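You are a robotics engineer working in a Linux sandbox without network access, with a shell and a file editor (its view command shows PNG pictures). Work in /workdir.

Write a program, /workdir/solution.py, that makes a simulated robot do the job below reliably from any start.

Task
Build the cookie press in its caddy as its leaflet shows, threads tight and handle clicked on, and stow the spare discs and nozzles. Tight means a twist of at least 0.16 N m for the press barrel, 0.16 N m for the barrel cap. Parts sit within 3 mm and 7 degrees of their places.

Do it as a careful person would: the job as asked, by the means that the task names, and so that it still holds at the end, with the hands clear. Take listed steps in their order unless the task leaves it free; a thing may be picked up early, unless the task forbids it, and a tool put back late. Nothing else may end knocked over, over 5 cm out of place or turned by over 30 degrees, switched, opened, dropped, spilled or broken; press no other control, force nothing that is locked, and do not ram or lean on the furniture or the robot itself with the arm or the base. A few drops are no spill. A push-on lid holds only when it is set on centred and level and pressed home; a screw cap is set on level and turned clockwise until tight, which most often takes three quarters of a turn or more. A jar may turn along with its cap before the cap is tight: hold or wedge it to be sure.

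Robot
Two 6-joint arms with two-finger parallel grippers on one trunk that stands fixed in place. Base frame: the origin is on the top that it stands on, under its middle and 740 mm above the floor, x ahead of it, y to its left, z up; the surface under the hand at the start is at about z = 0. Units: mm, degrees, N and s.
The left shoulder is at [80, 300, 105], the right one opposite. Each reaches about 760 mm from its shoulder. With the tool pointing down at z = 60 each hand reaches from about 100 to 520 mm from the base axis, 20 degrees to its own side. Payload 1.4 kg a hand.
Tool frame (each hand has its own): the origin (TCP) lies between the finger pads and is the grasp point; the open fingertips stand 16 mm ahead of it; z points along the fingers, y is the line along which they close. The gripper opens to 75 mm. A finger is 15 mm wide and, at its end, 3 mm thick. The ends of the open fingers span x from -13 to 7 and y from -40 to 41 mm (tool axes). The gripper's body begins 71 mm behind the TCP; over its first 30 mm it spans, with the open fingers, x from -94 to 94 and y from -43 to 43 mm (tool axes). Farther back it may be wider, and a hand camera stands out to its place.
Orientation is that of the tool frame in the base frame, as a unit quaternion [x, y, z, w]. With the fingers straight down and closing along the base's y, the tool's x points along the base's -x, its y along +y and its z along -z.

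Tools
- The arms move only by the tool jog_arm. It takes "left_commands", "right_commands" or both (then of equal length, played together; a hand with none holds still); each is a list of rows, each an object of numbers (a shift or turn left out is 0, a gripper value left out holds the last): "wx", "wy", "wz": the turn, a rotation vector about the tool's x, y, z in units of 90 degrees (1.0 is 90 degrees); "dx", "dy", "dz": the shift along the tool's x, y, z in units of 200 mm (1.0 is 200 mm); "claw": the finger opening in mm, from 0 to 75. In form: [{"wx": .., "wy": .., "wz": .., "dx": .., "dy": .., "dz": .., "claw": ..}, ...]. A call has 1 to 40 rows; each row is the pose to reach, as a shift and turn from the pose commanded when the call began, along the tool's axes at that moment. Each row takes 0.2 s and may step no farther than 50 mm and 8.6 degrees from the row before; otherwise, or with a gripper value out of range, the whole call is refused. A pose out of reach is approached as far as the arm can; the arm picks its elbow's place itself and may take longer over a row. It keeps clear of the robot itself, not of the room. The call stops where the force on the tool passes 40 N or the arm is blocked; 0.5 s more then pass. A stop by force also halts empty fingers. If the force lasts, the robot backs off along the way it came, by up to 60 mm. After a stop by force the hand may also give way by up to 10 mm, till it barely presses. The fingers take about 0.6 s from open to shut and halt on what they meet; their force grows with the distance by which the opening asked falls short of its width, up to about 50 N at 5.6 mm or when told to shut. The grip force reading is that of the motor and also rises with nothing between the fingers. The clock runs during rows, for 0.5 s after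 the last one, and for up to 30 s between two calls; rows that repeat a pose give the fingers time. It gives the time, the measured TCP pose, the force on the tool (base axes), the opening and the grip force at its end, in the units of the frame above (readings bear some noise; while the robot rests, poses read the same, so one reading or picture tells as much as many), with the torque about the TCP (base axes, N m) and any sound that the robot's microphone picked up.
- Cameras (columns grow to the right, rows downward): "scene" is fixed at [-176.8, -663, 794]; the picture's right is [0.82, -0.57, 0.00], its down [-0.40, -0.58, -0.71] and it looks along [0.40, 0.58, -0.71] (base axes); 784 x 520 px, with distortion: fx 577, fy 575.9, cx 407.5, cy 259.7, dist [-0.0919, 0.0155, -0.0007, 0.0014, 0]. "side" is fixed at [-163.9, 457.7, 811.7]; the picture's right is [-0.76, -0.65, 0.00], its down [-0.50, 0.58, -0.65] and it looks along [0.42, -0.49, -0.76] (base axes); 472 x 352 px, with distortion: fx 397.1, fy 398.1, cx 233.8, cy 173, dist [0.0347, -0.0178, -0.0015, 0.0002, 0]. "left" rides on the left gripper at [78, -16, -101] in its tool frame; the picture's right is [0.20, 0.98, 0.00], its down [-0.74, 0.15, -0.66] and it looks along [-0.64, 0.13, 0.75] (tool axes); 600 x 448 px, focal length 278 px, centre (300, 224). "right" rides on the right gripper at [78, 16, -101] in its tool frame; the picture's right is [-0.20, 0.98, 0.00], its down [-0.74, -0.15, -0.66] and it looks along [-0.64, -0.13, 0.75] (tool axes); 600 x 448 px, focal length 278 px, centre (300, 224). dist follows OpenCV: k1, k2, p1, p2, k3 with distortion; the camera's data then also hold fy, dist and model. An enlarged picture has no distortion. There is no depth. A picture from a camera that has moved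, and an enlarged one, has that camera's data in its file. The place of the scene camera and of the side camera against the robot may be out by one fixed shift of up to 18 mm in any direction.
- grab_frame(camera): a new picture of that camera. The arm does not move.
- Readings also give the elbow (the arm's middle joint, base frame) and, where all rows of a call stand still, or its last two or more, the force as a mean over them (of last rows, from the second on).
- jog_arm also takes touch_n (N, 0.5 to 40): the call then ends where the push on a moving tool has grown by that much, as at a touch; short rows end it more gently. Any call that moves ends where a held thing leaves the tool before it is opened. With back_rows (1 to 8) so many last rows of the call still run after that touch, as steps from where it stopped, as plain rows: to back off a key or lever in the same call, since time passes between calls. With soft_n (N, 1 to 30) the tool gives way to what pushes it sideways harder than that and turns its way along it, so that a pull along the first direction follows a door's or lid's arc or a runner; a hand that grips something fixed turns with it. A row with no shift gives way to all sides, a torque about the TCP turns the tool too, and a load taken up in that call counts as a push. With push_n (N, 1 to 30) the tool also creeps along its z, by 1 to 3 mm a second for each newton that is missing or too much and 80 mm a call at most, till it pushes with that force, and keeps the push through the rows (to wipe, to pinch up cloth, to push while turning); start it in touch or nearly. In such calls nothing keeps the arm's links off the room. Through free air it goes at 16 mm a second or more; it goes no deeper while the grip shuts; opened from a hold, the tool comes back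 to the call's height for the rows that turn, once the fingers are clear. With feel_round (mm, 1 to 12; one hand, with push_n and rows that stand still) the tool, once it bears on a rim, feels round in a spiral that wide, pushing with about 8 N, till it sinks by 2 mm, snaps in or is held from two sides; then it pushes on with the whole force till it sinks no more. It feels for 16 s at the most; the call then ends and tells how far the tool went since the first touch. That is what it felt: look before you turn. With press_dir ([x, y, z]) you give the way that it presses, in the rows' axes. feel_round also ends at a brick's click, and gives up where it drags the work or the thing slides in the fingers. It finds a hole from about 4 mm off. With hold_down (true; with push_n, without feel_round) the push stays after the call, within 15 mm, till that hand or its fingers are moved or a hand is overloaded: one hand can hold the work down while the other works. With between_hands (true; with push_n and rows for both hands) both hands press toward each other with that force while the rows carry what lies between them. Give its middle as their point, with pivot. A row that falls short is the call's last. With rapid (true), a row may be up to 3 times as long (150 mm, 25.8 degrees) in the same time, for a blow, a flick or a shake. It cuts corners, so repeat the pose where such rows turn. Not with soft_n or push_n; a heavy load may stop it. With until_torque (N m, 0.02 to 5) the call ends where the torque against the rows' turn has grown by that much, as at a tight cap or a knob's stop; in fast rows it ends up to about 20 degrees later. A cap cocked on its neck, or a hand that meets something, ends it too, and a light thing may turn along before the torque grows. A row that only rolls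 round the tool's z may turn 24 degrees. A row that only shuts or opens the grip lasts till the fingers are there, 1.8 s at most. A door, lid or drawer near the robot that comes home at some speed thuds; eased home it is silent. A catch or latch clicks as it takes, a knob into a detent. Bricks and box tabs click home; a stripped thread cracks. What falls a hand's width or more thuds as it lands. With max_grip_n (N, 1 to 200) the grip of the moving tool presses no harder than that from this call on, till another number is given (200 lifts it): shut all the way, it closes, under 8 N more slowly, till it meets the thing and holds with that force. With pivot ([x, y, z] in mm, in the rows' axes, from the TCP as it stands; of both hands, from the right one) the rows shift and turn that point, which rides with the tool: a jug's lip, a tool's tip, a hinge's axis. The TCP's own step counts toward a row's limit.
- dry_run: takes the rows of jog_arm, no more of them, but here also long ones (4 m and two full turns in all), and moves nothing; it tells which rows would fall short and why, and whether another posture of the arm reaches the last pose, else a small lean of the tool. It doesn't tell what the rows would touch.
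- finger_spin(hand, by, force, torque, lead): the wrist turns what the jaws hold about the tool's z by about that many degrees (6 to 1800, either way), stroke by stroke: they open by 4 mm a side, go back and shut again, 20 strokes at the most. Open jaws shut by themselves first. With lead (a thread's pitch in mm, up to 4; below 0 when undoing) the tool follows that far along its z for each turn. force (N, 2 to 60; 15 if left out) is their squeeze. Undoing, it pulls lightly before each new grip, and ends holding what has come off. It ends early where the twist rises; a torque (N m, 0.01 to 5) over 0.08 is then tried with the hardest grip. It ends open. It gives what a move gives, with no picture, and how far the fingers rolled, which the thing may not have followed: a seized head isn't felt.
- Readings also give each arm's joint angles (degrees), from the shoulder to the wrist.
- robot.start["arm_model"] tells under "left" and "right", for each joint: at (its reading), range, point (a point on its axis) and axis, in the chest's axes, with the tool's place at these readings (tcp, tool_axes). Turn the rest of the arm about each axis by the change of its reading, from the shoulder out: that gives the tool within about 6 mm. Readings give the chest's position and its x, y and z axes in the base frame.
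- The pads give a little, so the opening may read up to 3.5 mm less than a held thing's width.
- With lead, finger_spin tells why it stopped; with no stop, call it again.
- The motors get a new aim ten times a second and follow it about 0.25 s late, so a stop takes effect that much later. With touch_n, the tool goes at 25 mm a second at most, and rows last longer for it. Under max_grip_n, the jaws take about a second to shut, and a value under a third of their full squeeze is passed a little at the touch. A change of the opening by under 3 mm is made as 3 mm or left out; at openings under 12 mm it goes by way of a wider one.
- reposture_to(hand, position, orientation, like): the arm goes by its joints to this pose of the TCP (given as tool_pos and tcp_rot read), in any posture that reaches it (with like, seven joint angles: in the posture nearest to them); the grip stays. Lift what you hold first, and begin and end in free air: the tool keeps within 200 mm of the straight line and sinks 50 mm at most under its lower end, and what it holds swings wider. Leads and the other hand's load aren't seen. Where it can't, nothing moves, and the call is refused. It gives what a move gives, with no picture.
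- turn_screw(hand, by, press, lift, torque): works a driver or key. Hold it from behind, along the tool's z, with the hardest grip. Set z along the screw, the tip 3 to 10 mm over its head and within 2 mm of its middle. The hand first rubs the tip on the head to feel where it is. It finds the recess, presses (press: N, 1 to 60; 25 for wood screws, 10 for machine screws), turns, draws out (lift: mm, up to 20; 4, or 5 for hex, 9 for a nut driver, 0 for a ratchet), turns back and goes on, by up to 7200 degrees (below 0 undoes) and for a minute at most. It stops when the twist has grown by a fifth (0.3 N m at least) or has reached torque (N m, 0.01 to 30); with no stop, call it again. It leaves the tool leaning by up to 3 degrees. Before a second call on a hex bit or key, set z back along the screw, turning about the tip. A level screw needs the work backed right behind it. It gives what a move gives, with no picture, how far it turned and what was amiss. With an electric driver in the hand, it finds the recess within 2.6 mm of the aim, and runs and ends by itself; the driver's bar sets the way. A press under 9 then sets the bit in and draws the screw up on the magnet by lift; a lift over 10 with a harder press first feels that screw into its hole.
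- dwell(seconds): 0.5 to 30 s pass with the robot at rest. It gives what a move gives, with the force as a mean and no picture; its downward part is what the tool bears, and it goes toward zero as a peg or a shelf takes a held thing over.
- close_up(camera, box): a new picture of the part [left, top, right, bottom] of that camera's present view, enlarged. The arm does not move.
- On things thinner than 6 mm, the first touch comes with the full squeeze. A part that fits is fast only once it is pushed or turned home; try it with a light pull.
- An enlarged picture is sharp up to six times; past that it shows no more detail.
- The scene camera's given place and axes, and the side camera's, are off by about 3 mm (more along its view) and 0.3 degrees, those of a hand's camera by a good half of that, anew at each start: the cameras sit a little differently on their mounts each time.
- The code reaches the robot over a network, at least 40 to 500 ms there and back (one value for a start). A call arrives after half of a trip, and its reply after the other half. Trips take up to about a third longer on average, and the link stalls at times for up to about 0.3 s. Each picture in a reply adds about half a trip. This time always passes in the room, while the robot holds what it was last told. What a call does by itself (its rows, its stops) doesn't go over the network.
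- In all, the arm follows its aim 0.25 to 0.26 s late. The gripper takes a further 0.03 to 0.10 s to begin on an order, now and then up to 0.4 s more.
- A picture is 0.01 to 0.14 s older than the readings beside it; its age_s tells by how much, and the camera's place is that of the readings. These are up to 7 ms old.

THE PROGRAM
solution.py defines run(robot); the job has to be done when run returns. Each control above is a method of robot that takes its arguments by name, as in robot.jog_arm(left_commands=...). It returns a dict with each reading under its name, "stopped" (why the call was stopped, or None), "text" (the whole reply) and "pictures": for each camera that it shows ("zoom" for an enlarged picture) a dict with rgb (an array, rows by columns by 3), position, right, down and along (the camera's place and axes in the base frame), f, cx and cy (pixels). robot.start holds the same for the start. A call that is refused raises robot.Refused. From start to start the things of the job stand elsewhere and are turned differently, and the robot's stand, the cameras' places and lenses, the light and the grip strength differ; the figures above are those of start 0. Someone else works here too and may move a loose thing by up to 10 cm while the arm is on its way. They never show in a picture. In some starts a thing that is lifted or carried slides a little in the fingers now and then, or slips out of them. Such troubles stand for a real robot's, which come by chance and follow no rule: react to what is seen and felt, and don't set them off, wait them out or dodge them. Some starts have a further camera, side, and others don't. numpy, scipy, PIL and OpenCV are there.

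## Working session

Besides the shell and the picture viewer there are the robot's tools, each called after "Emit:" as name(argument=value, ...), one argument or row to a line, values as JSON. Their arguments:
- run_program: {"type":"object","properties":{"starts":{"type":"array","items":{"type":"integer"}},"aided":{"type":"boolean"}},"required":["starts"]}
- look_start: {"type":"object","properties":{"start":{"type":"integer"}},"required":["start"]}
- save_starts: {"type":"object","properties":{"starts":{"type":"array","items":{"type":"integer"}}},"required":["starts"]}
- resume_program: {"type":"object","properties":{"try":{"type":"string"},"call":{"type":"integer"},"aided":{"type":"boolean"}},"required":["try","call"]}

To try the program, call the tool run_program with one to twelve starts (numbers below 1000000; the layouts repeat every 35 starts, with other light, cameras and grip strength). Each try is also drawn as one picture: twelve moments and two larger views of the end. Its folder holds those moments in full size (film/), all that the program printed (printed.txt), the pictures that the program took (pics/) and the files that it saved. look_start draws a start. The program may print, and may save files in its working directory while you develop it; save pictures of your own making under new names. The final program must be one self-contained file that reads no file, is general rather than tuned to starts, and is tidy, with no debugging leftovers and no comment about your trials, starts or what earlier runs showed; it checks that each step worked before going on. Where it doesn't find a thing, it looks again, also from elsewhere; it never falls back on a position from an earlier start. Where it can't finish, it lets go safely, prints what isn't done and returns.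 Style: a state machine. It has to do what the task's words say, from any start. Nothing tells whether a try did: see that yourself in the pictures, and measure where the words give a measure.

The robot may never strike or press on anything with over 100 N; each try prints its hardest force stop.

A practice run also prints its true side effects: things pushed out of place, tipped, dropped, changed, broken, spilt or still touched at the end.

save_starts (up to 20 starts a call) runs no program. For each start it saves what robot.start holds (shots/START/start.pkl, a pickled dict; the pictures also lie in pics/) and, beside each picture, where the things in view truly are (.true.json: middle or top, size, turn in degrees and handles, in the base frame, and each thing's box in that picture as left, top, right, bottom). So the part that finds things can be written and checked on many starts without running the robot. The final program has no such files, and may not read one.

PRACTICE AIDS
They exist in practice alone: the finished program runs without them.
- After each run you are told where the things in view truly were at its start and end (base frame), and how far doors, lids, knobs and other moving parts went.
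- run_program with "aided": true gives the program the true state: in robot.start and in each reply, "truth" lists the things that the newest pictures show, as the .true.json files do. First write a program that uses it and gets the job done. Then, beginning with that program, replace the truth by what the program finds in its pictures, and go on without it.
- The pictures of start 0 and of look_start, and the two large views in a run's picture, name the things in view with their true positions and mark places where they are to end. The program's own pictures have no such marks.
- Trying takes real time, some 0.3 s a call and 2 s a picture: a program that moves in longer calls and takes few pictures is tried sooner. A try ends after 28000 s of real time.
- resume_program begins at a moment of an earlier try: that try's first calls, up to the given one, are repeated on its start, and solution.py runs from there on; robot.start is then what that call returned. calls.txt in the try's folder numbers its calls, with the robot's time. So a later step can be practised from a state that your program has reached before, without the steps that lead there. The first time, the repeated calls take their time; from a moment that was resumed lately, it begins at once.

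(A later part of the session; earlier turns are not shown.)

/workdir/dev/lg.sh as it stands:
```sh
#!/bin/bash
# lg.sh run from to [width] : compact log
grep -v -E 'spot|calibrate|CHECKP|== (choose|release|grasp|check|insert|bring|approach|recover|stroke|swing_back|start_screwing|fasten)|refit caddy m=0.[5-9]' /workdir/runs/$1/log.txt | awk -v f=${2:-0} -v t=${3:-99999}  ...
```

View /workdir/dev/m.png

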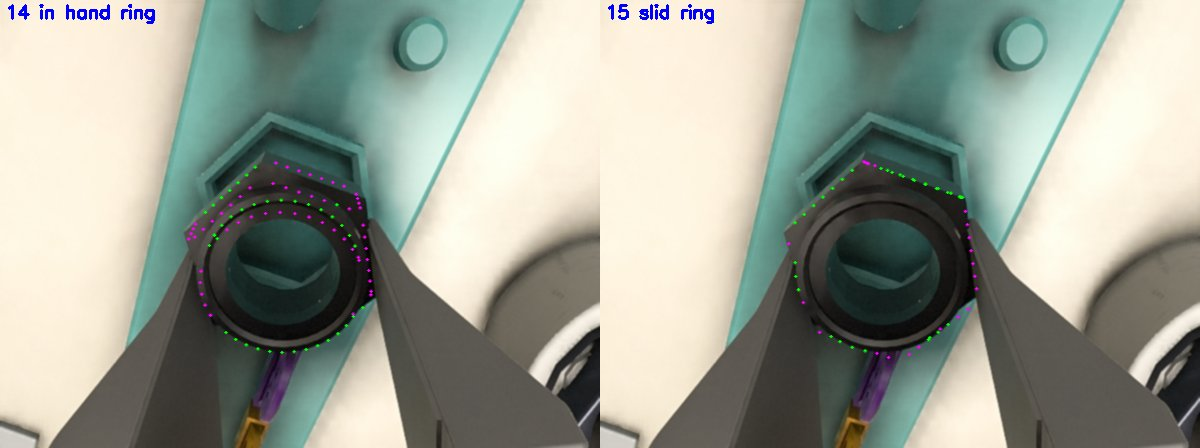

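```bash
cd /workdir; dev/lg.sh 042_start912664 465 510 150; dev/lg.sh 031_start2 385 410 150; sed -n 470,484p runs/042_start912664/calls.txt
```

```text
474 grasp 8.9 [0 -0.2 -1.2 0.1 0.1 0.1]
476 == witness plunger
481 [115] in hand plunger m=0.50 moved [0.2 0.5 -0.4 1 -0.3 0 ] err [-0.5 0.1 16 ] tilt 1 incaddy [3 -0.2 242 ]
481 [116] slid plunger m=0.84 moved [0.2 0.7 -14.8 0.9 -0.3 0 ] err [-0.5 0.5 1.6] tilt 1 incaddy [3 -0.2 242 ]
481 == replan plunger
483 [117] in hand plunger m=0.85 moved [-0.1 0.1 0.2 -0.5 0 0 ] err [-1.2 0.2 0.2] tilt 1 incaddy [-82.4 -120.9 120 ]
483 == set_down plunger
491 == vet plunger
491 plan plunger right lean 40 final 29 from [165 82.7 0 ]
493 [118] approach plunger m=0.81 moved [1 1.5 1 ] err [-0.3 0 1.1] tilt 0 incaddy [-84.4 -120.7 80 ]
498 grasp 8.9 [0.2 0.3 -2.3 0 -0.1 0 ]
500 == witness plunger
505 [121] in hand plunger m=0.83 moved [-1.4 0.3 -0.5 0.3 0 0 ] err [-1 1.1 1.9] tilt 1 incaddy [-1.2 -2.9 258 ]
385 plan barrel right lean 10 final 20 from [375 -117.8 0 ]
387 [96] approach barrel m=0.68 moved [1.8 2.6 -2.2] err [0.8 -0.6 -2.7] tilt 0 incaddy [138.4 113.7 63 ]
395 grasp 42.1 [-0.3 -0.3 -0.3 0.1 -0.2 0.1]
398 [98] in hand barrel m=0.46 moved [0 -2.3 -5 -2.9 1.3 0 ] err [-0.6 1.4 16.2] tilt 1 incaddy [2.3 2 149 ]
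398 [99] slid barrel m=0.75 moved [1.4 -1.1 -23.4 -0.6 -0.4 0 ] err [-1 0.1 -2.1] tilt 1 incaddy [2.3 2 149 ]
398 == replan barrel
400 [101] in hand barrel m=0.74 moved [0 0 0 0 0 0] err [-0.3 0.3 -2.5] tilt 0 incaddy [-0.8 -0.7 149 ]
406 [102] refit caddy m=0.49 moved [-0.6 -0.6 0.7 -0.2 -0.1 -0.1] 
409 down 0.5 [0.3 0.6 2.9 -0.2 0 0.1] [1.2 -0.4 1.6] 
470 885.9 s jog_arm
471 886.9 s jog_arm
472 887.9 s jog_arm
473 888.8 s jog_arm
474 890.8 s jog_arm
475 892.2 s jog_arm
476 896.9 s jog_arm
477 902.2 s jog_arm
478 902.2 s close_up
479 908.3 s jog_arm
480 908.4 s close_up
481 911.7 s jog_arm
482 926.0 s jog_arm
483 926.0 s close_up
484 927.4 s jog_arm
```

```bash
cd /workdir; cat src/b_vision.py | sed -n 1,400p
```

```text
# ---------------------------------------------------------------- pictures and edge fitting

PAINTS = {
    'table': (180, 180, 180), 'teal': (68, 152, 155), 'green': (42, 125, 50), 'blue': (38, 85, 205),
    'yellow': (222, 190, 42), 'purple': (120, 55, 190), 'red': (190, 30, 32), 'black': (45, 45, 50),
    'slate': (125, 132, 145), 'grey': (140, 140, 140), 'white': (230, 230, 230), 'steel': (150, 150, 150),
}
PAINT_NAMES = list(PAINTS)
PAINT_RGB = np.array(list(PAINTS.values()), float)
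GLOSSY = np.isin(PAINT_NAMES, ('grey', 'white', 'steel'))

Fit = namedtuple('Fit', 'pose match spread')


def tones(rgb):
    """Two hue channels and one of brightness, none of which depends on the exposure."""
    red, green, blue = np.moveaxis(rgb, -1, 0)
    total = red + green + blue + 30
    return np.stack([(red - green) / total, 0.58 * (2 * blue - red - green) / total,
                     0.25 * np.log(total)], -1).astype(np.float32)


class View:
    """A picture and the true pose of its camera."""

    def __init__(self, picture, pose):
        self.pose, self.eye = pose, pose[:3, 3]
        self.rgb = cv2.GaussianBlur(picture['rgb'].astype(np.float32), (0, 0), 0.7)
        self.tones = tones(self.rgb)
        self.size = np.array(self.rgb.shape[1::-1])
        self.focal = np.array([picture['f'], picture.get('fy', picture['f'])])
        self.centre = np.array([picture['cx'], picture['cy']]) - 0.5
        self.distortion = np.array(picture.get('dist', np.zeros(5)), float)
        self.slopes = {}

    def move(self, by):
        self.pose = by @ self.pose
        self.eye = self.pose[:3, 3]

    def project(self, points):
        local = (points - self.eye) @ self.pose[:3, :3]
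        flat = np.clip(local[..., :2] / np.maximum(local[..., 2:], 1e-3), -1.5, 1.5)
        if self.distortion.any():
            k1, k2, p1, p2, k3 = self.distortion
            x, y, r2 = flat[..., 0], flat[..., 1], (flat * flat).sum(-1)
            gain = np.maximum(1 + r2 * (k1 + r2 * (k2 + r2 * k3)), 0.7)
            flat = np.stack([x * gain + 2 * p1 * x * y + p2 * (r2 + 2 * x * x),
                             y * gain + 2 * p2 * x * y + p1 * (r2 + 2 * y * y)], -1)
        return flat * self.focal + self.centre

    def trace(self, pose, points, tangents):
        """Where the points of an edge lie in the picture, and the edge's normals there."""
        pixels = self.project(carry(pose, points))
        return pixels, unit(self.project(carry(pose, points + 0.1 * tangents)) - pixels) @ [[0, 1], [-1, 0]]

    def rays(self, pixels):
        flat = ((np.asarray(pixels, float) - self.centre) / self.focal).reshape(-1, 1, 2)
        flat = cv2.undistortPoints(flat, np.eye(3), self.distortion)[:, 0]
        return unit(np.c_[flat, np.ones(len(flat))] @ self.pose[:3, :3].T)

    def at_height(self, pixels, height):
        rays = self.rays(pixels)
        return self.eye + rays * ((height - self.eye[2]) / np.minimum(rays[:, 2:], -0.02))

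    def holds(self, pixels, border=3):
        return ((pixels > border) & (pixels < self.size - 1 - border)).all(-1)

    def scale(self, point):
        """Pixels to the millimetre at that point."""
        return self.focal[0] / max((point - self.eye) @ self.pose[:3, 2], 30)

    def pick(self, image, pixels):
        spot = np.clip(pixels.round().astype(int), 0, self.size - 1)
        return image[spot[..., 1], spot[..., 0]]

    def slope(self, blur):
        if blur not in self.slopes:
            soft = cv2.GaussianBlur(self.tones, (0, 0), blur)
            slope = np.dstack([cv2.Sobel(soft, -1, 1, 0), cv2.Sobel(soft, -1, 0, 1)]) * (blur / 8)
            slope /= length(slope)[..., None] + 0.006
            slope[[0, -1]] = slope[:, [0, -1]] = 0
            self.slopes[blur] = slope
        return self.slopes[blur]


def peaks(scores, places, apart, count):
    """The indices of the best scores whose places lie apart."""
    left, found = np.argsort(-scores), []
    while len(left) and len(found) < count:
        found.append(left[0])
        left = left[length(places[left] - places[left[0]]) > apart]
    return found


def share(values, counted):
    return ((values * counted).sum(-1) + 0.5) / (counted.sum(-1) + 1)


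def grown(mask, reach):
    return ndimage.distance_transform_edt(~mask) <= reach if mask.any() else mask


def closed(mask, reach):
    return ndimage.binary_fill_holes(~grown(~grown(mask, reach), reach))


class Shape:
    """Edges to look for, convex solids that hide them and blocks for the arms to keep off."""

    def __init__(self):
        self.points, self.tangents, self.cones, self.solids, self.blocks = [], [], [], [], []
        self.corners = np.zeros((0, 3))

    def line(self, start, end, step=6.0):
        count = max(int(length(end - start) / step), 1)
        self.points.append(start + (end - start) * np.linspace(0, 1, count + 2)[1:-1, None])
        self.tangents.append(np.tile(unit(end - start), (count, 1)))

    def loop(self, corners, step=6.0):
        for start, end in zip(corners, np.roll(corners, 1, 0)):
            self.line(start, end, step)

    def circle(self, radius, z, x=0.0, y=0.0):
        points = polygon(radius, z, int(10 + 1.2 * radius))
        self.points.append(points + [x, y, 0])
        self.tangents.append(np.cross([0, 0, 1], points) / radius)

    def cone(self, start, end, radii, step=4.0):
        """A round body, whose outline depends on where it is seen from."""
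        start, end = np.array(start, float), np.array(end, float)
        self.cones.append((start, end, radii, max(int(length(end - start) / step), 2)))

    def solid(self, corners, paint):
        middle = corners.mean(0)
        faces = np.unique(ConvexHull(corners).equations.round(4), axis=0)
        self.solids.append((faces, middle, length(corners - middle).max(), PAINT_NAMES.index(paint)))
        self.enclose(corners)

    def enclose(self, corners):
        self.corners = np.vstack([self.corners, corners])
        self.low, self.high = self.corners.min(0), self.corners.max(0)
        self.middle, self.reach = (self.low + self.high) / 2, length(self.high - self.low) / 2

    def block(self, bottom, top, radius=0.0, half=(0.0, 0.0), at=(0.0, 0.0)):
        self.blocks.append((*at, (bottom + top) / 2, *half, (top - bottom) / 2, radius))

    def lathe(self, profile, paint, rims=None, x=0.0, y=0.0):
        """A convex turned body from its (radius, z) pairs."""
        for radius, z in profile if rims is None else [profile[i] for i in rims]:
            self.circle(radius, z, x, y)
        for (r0, z0), (r1, z1) in zip(profile, profile[1:]):
            self.cone((x, y, z0), (x, y, z1), (r0, r1))
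        self.solid(np.vstack([polygon(r, z, 28) + [x, y, 0] for r, z in profile]), paint)

    def walls(self, loops, paint):
        """A closed wall whose cross section runs through the corners of the loops."""
        for i in range(len(loops[0])):
            self.solid(np.vstack([loop[[i - 1, i]] for loop in loops]), paint)

    def include(self, other, pose):
        self.points += [carry(pose, points) for points in other.points]
        self.tangents += [tangents @ pose[:3, :3].T for tangents in other.tangents]
        self.cones += [(*carry(pose, [start, end]), radii, count) for start, end, radii, count in other.cones]
        self.solids += [(faces @ invert(pose), carry(pose, [middle])[0], radius, paint)
                        for faces, middle, radius, paint in other.solids]
        self.enclose(carry(pose, other.corners))

    def edges(self, eye):
        points, tangents = list(self.points), list(self.tangents)
        for start, end, (r0, r1), count in self.cones:
            axis = unit(end - start)
            along = (eye - start) @ axis
            out = eye - start - along * axis
            cosine = (r0 + (r1 - r0) * along / length(end - start)) / max(length(out), 1e-9)
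            for side in (1, -1) if abs(cosine) < 1 else ():
                spoke = cosine * unit(out) + side * np.sqrt(1 - cosine ** 2) * np.cross(axis, unit(out))
                a, b = start + r0 * spoke, end + r1 * spoke
                points.append(a + (b - a) * np.linspace(0, 1, count + 2)[1:-1, None])
                tangents.append(np.tile(unit(b - a), (count, 1)))
        return np.vstack(points), np.vstack(tangents)

    def distance(self, points):
        """Signed distance of points (in the shape's frame) from its blocks."""
        blocks = np.array(self.blocks)
        off = np.abs(points[..., None, :] - blocks[:, :3]) - blocks[:, 3:6]
        across = length(np.maximum(off[..., :2], 0)) + np.minimum(off[..., :2].max(-1), 0) - blocks[:, 6]
        outside = np.hypot(np.maximum(across, 0), np.maximum(off[..., 2], 0))
        return (outside + np.minimum(np.maximum(across, off[..., 2]), 0)).min(-1)


def polygon(radius, z, count, phase=0.0):
    angles = np.radians(phase + np.arange(count) * 360 / count)
    return np.c_[radius * np.cos(angles), radius * np.sin(angles), np.full(count, z)]


def hexagon(apothem, z):
    return polygon(apothem / np.cos(np.pi / 6), z, 6, 30)


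def rectangle(half_x, half_y, z, x=0.0, y=0.0):
    return np.array([[-1, -1, 0], [1, -1, 0], [1, 1, 0], [-1, 1, 0]]) * [half_x, half_y, 0] + [x, y, float(z)]


def cast(scene, eye, rays):
    """How far unit rays go in a scene of (shape, pose), and the paint and light where they end."""
    far, paint, light = np.full(len(rays), np.inf), np.zeros(len(rays), int), np.ones(len(rays))
    for shape, pose in scene:
        origin, local = (eye - pose[:3, 3]) @ pose[:3, :3], rays @ pose[:3, :3]
        to_middle = shape.middle - origin
        if not (to_middle @ to_middle - (local @ to_middle) ** 2 < shape.reach ** 2).any():
            continue
        for faces, middle, radius, coat in shape.solids:
            to_middle = middle - origin
            near = np.flatnonzero(to_middle @ to_middle - (local @ to_middle) ** 2 < radius ** 2)
            if not len(near):
                continue
            slant = local[near] @ faces[:, :3].T
            depth = -(faces[:, :3] @ origin + faces[:, 3]) / np.where(np.abs(slant) < 1e-9, 1e-9, slant)
            inward = np.where(slant <= -1e-9, depth, -1e9)
            enter, leave = inward.max(1), np.where(slant > -1e-9, depth, 1e9).min(1)
            hit = (enter > 0) & (enter < leave) & (enter < far[near])
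            upward = faces[inward[hit].argmax(1), :3] @ pose[2, :3]
            near = near[hit]
            far[near], paint[near], light[near] = enter[hit], coat, 0.5 + 0.5 * np.clip(upward, 0, 1)
    return far, paint, light


def outline(shape, pose, view, scene, border=3):
    """The shape's edge points that the view should show, with their tangents and the changes of tone across them."""
    points, tangents = shape.edges((view.eye - pose[:3, 3]) @ pose[:3, :3])
    framed = view.holds(view.project(carry(pose, points)), border)
    points, tangents = points[framed], tangents[framed]
    sights = carry(pose, points) - view.eye
    rays, depth = unit(sights), length(sights)
    step = np.maximum(1.2 / view.focal[0], 0.3 / depth)
    aside = step[:, None] * unit(np.cross(rays, tangents @ pose[:3, :3].T))
    far, paint, light = cast([(shape, pose)] + scene, view.eye, unit(np.vstack([rays - aside, rays + aside])))
    before, after = tones(PAINT_RGB[paint] * light[:, None]).reshape(2, -1, 3)
    glossy = GLOSSY[paint].reshape(2, -1).any(0)
    shown = far.reshape(2, -1).max(0) > depth * (1 - 2 * step) - 1.5
    shown &= glossy | (length(after - before) > 0.05)
    return points[shown], tangents[shown], np.where(glossy[:, None], 0, unit(after - before))[shown]


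def thinned(edges, count):
    some = np.unique(np.linspace(0, len(edges[0]) - 1, count).astype(int))
    return [column[some] for column in edges]


def edge_scores(view, blur, pixels, normals, change):
    """How well the picture's slopes agree with edges at these pixels."""
    slope = view.pick(view.slope(blur), pixels)
    across = slope[..., :3] * normals[..., :1] + slope[..., 3:] * normals[..., 1:]
    along = slope[..., 3:] * normals[..., :1] - slope[..., :3] * normals[..., 1:]
    fitting = np.where(change.any(-1), np.maximum((across * change).sum(-1), 0) ** 2, (across ** 2).sum(-1))
    return fitting - 0.5 * (along ** 2).sum(-1)


def nearest_edges(view, pixels, normals, change, width):
    """For each point the way along its normal to a fitting crisp edge, and how sure that edge is."""
    span = int(np.ceil(2.5 * width))
    across = pixels[:, None] + np.arange(-span - 5, span + 6)[:, None] * normals[:, None]
    along = (normals @ [[0, 1], [-1, 0]])[:, None]
    rgb, tone = (np.mean([cv2.remap(image, (across + k * along).astype(np.float32), None, cv2.INTER_LINEAR,
                                    borderMode=cv2.BORDER_REPLICATE) for k in (-1.5, 0, 1.5)], 0)
                 for image in (view.rgb, view.tones))
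    steep = length(rgb[:, 2:] - rgb[:, :-2]) / 2
    left, mid, right = steep[:, 3:-5], steep[:, 4:-4], steep[:, 5:-3]
    crisp = np.maximum(mid - np.minimum(steep[:, :-8], steep[:, 8:]), 0)
    peak = np.clip(0.5 * (left - right) / np.minimum(left - 2 * mid + right, -1e-6), -1, 1)
    offsets = np.arange(-span, span + 1) + peak
    agree = np.clip((unit(tone[:, 7:-3] - tone[:, 3:-7]) * change[:, None]).sum(-1), 0, 1) ** 3
    weight = ((mid >= left) & (mid > right)) * np.where(change.any(1)[:, None], agree, 1)
    weight = weight * crisp ** 2 / (crisp ** 2 + 30) * np.exp(-0.5 * (offsets / width) ** 2)
    total = weight.sum(1) + 1e-9
    return (weight * offsets).sum(1) / total, total / (total + 0.15)


def slide(shape, pose, view, scene, reach, count=1):
    """Slides the shape across the view to where its edges fit best; gives pairs of score and pose."""
    edges = outline(shape, pose, view, scene)
    if len(edges[0]) < 10:
        return [(-1.0, pose)]
    points, tangents, change = thinned(edges, 140)
    pixels, normals = view.trace(pose, points, tangents)
    scale = view.scale(carry(pose, points).mean(0))
    step = max(1.5, reach * scale / 16)
    steps = np.arange(-16, 17) * step
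    moves = grid(steps, steps)
    moves = moves[length(moves) <= reach * scale + 1]
    scores = edge_scores(view, round(1.4 * step) / 2, pixels + moves[:, None], normals, change).mean(1)
    return [(scores[best], shift(*view.pose[:3, :2] @ moves[best] / scale) @ pose)
            for best in peaks(scores, moves, 2.5 * step, count)]


def align(shape, start, views, scene, prior, leeway, axes=np.eye(3), widths=(7, 5, 3.5, 2.5, 1.7, 1.2, 1.0)):
    """Draws the shape onto its edges; leeway is how far the prior pose may be out, along and about the axes."""
    to_axes = np.kron(np.eye(2), axes.T) / np.asarray(leeway, float)[:, None]
    stiffness, pose = to_axes.T @ to_axes, start
    for width in widths:
        outlines = [(view, outline(shape, pose, view, scene)) for view in views]
        outlines = [(view, edges) for view, edges in outlines if len(edges[0])]
        if sum(len(edges[0]) for _, edges in outlines) < 12:
            return Fit(start, 0.0, invert(stiffness))
        for _ in range(3):
            normal, pull, sureness = stiffness, stiffness @ twist_between(pose, prior), []
            for view, (points, tangents, change) in outlines:
                places = carry(pose, points)
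                pixels, normals = view.trace(pose, points, tangents)
                offsets, sure = nearest_edges(view, pixels, normals, change, width)
                by_shift = np.stack([((view.project(places + 0.1 * way) - pixels) * normals).sum(1) * 10
                                     for way in np.eye(3)], 1)
                slopes = np.c_[by_shift, np.radians(np.cross(places - pose[:3, 3], by_shift))]
                weight = sure / (0.5 * width + 1.0) ** 2
                normal = normal + slopes.T @ (slopes * weight[:, None])
                pull = pull + slopes.T @ (weight * offsets)
                sureness.append(sure)
            pose = nudge(pose, np.linalg.solve(normal, pull))
    return Fit(pose, np.concatenate(sureness).mean(), invert(normal))


class Overview(View):
    """A wide view of the table, sorted into what the robot hides, what is bare and what stands out."""

    def __init__(self, picture, pose, hand, balls, radii):
        super().__init__(picture, pose)
        lattice = grid(*(np.arange(1.5, size, 4) for size in self.size[::-1]))[:, ::-1]
        self.lattice_rays = self.rays(lattice)
        along = self.lattice_rays @ (balls - self.eye).T
        on_arms = ((along > 0) & (length(balls - self.eye) ** 2 - along ** 2 < radii ** 2)).any(1)
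        self.clear = ~grown(self.covered(hand) | self.spread(on_arms), 7)
        soft = cv2.GaussianBlur(self.tones, (0, 0), 0.8)
        steep = length(np.dstack([cv2.Sobel(soft, -1, 1, 0), cv2.Sobel(soft, -1, 0, 1)])) / 8
        ground = self.at_height(lattice, 0)
        plain = self.pick(self.clear & (steep < 0.004), lattice) & (np.abs(ground[:, X] - 315) < 365)
        off = soft - np.median(self.pick(soft, lattice)[plain if plain.any() else slice(None)], 0)
        self.hues = off[..., :2]
        self.busy = self.clear & ((steep > 0.011) | (length(self.hues) > 0.07) | (off[..., 2] < -0.2))
        self.explain([])

    def spread(self, marks):
        marks = marks.reshape(-1, len(np.arange(1.5, self.size[0], 4))).astype(np.uint8)
        return cv2.resize(marks, tuple(self.size), interpolation=cv2.INTER_NEAREST) > 0

    def covered(self, scene):
        return self.spread(np.isfinite(cast(scene, self.eye, self.lattice_rays)[0]))

    def explain(self, scene):
        """Sets the known shapes apart from the strange ones."""
        self.known = grown(self.covered(scene), 6)
        self.strange = self.busy & ~self.known
        self.solid = closed(self.strange, 7) & ~self.known & self.clear

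    def shows(self, pixels):
        return self.holds(pixels) & self.pick(self.clear, pixels)

    def sweep(self, shape, rest, spots, turns):
        """Tries the resting shape at each spot; gives the best score there and the pose that has it."""
        centred = shift(*-carry(rest, [shape.middle])[0, :2]) @ rest
        away = spots - self.eye
        scores, poses = np.zeros(len(spots)), np.zeros((len(spots), 4, 4))
        bands = (9 * np.arctan2(length(away[:, :2]), self.eye[Z])).astype(int)
        for band in np.unique(bands):
            members = np.flatnonzero(bands == band)
            places = shift(*spots[members].T) @ turn(Z, heading(away[members]))
            typical = length(self.project(spots[members]) - self.centre).argmin()
            blur = np.clip(round(0.1 * shape.reach * self.scale(spots[members[typical]])) / 2, 1, 4)
            for angle in turns:
                tried = places @ (turn(Z, angle) @ centred)
                score = self.rate(shape, tried, typical, blur)
                better = score > scores[members]
                scores[members[better]], poses[members[better]] = score[better], tried[better]
        return scores, poses

    def rate(self, shape, poses, typical, blur):
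        """Scores poses that look much like the typical one, by their edges and by what lies inside and outside."""
        edges = outline(shape, poses[typical], self, [], -1e6)
        if len(edges[0]) < 10:
            return np.zeros(len(poses))
        points, tangents, change = thinned(edges, 44)
        pixels, normals = self.trace(poses, points, tangents)
        shown = self.shows(pixels) & ~self.pick(self.known, pixels)
        sharp = (edge_scores(self, blur, pixels, normals, change) * shown).sum(1) / np.maximum(shown.sum(1), 1)
        gap = 5 + 11 * self.scale(poses[typical, :3, 3])
        around = np.concatenate([pixels - gap * normals, pixels + gap * normals], 1)
        apart = length(around[typical, :, None] - pixels[typical]).min(1) > 0.9 * gap
        around = around[:, apart & np.isinf(cast([(shape, poses[typical])], self.eye, self.rays(around[typical]))[0])]
        within = pixels + np.resize([0.1, 0.3, 0.6], len(points))[:, None] * (pixels.mean(1, keepdims=True) - pixels)
        hues = tones(PAINT_RGB[cast([(shape, poses[typical])], self.eye, self.rays(within[typical]))[1]])[:, :2]
        alike = np.exp(-(length(self.pick(self.hues, within) - hues) / (0.12 + 0.7 * length(hues))) ** 2)
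        return ((sharp + 0.2) * np.minimum(shown.mean(1) / 0.8, 1) * share(alike, shown)
                * share(self.pick(self.solid, within), shown) ** 2
                * share(~self.pick(self.solid, around), self.shows(around)) ** 3)
```

```bash
cd /workdir; ls; wc -l src/*; cat dev/mk.sh; ls dev | head -80
```

```text
__pycache__
dev
pics
runs
shots
solution.py
src
start0
    89 src/a_geom.py
   395 src/b_vision.py
   147 src/c_shapes.py
   307 src/d_arm.py
   301 src/e_world.py
   139 src/f_plan.py
   250 src/g_sight.py
   642 src/h_job.py
  2270 total
#!/bin/bash
# mk.sh [extra dev files] -> solution.py ; always refreshes dev/sol.py (library only)
cd /workdir; cat src/*.py > dev/sol.py
cat dev/sol.py > solution.py; for f in "$@"; do cat dev/$f >> solution.py; done
a.txt
b.txt
base.py
cad.py
cal.py
cal2.py
cal3.py
ck.py
dims.py
dm.py
e1.py
e1_022_start19.pkl
e1_022_start4.pkl
e1b.py
e2.py
e3.py
e4.py
e5.py
fake.py
inj1.py
kin.py
lay.py
lay.txt
ld.py
lg.sh
m.png
m0.png
m1.png
m2.png
m27.png
m3.png
m6.png
m8.png
mk.sh
mont.py
n1.py
n10.py
n11.py
n2.py
n3.py
n9.py
nostow.py
o0.txt
o1.py
o1.txt
o2.py
o2.txt
o3.py
o4.py
o5.py
o6.py
ok.py
parts.py
pnp.pkl
pnp.py
proto.py
q1.py
q2.py
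q3.py
r1.py
r2.py
r3.py
r4.py
r5.py
resume.txt
rs.py
s1.py
s2.py
s3.py
s4.py
s5.py
s6.py
s7.py
s8.py
s9.py
self2.pkl
self3.npz
selfc.py
slides.py
sol.py
```

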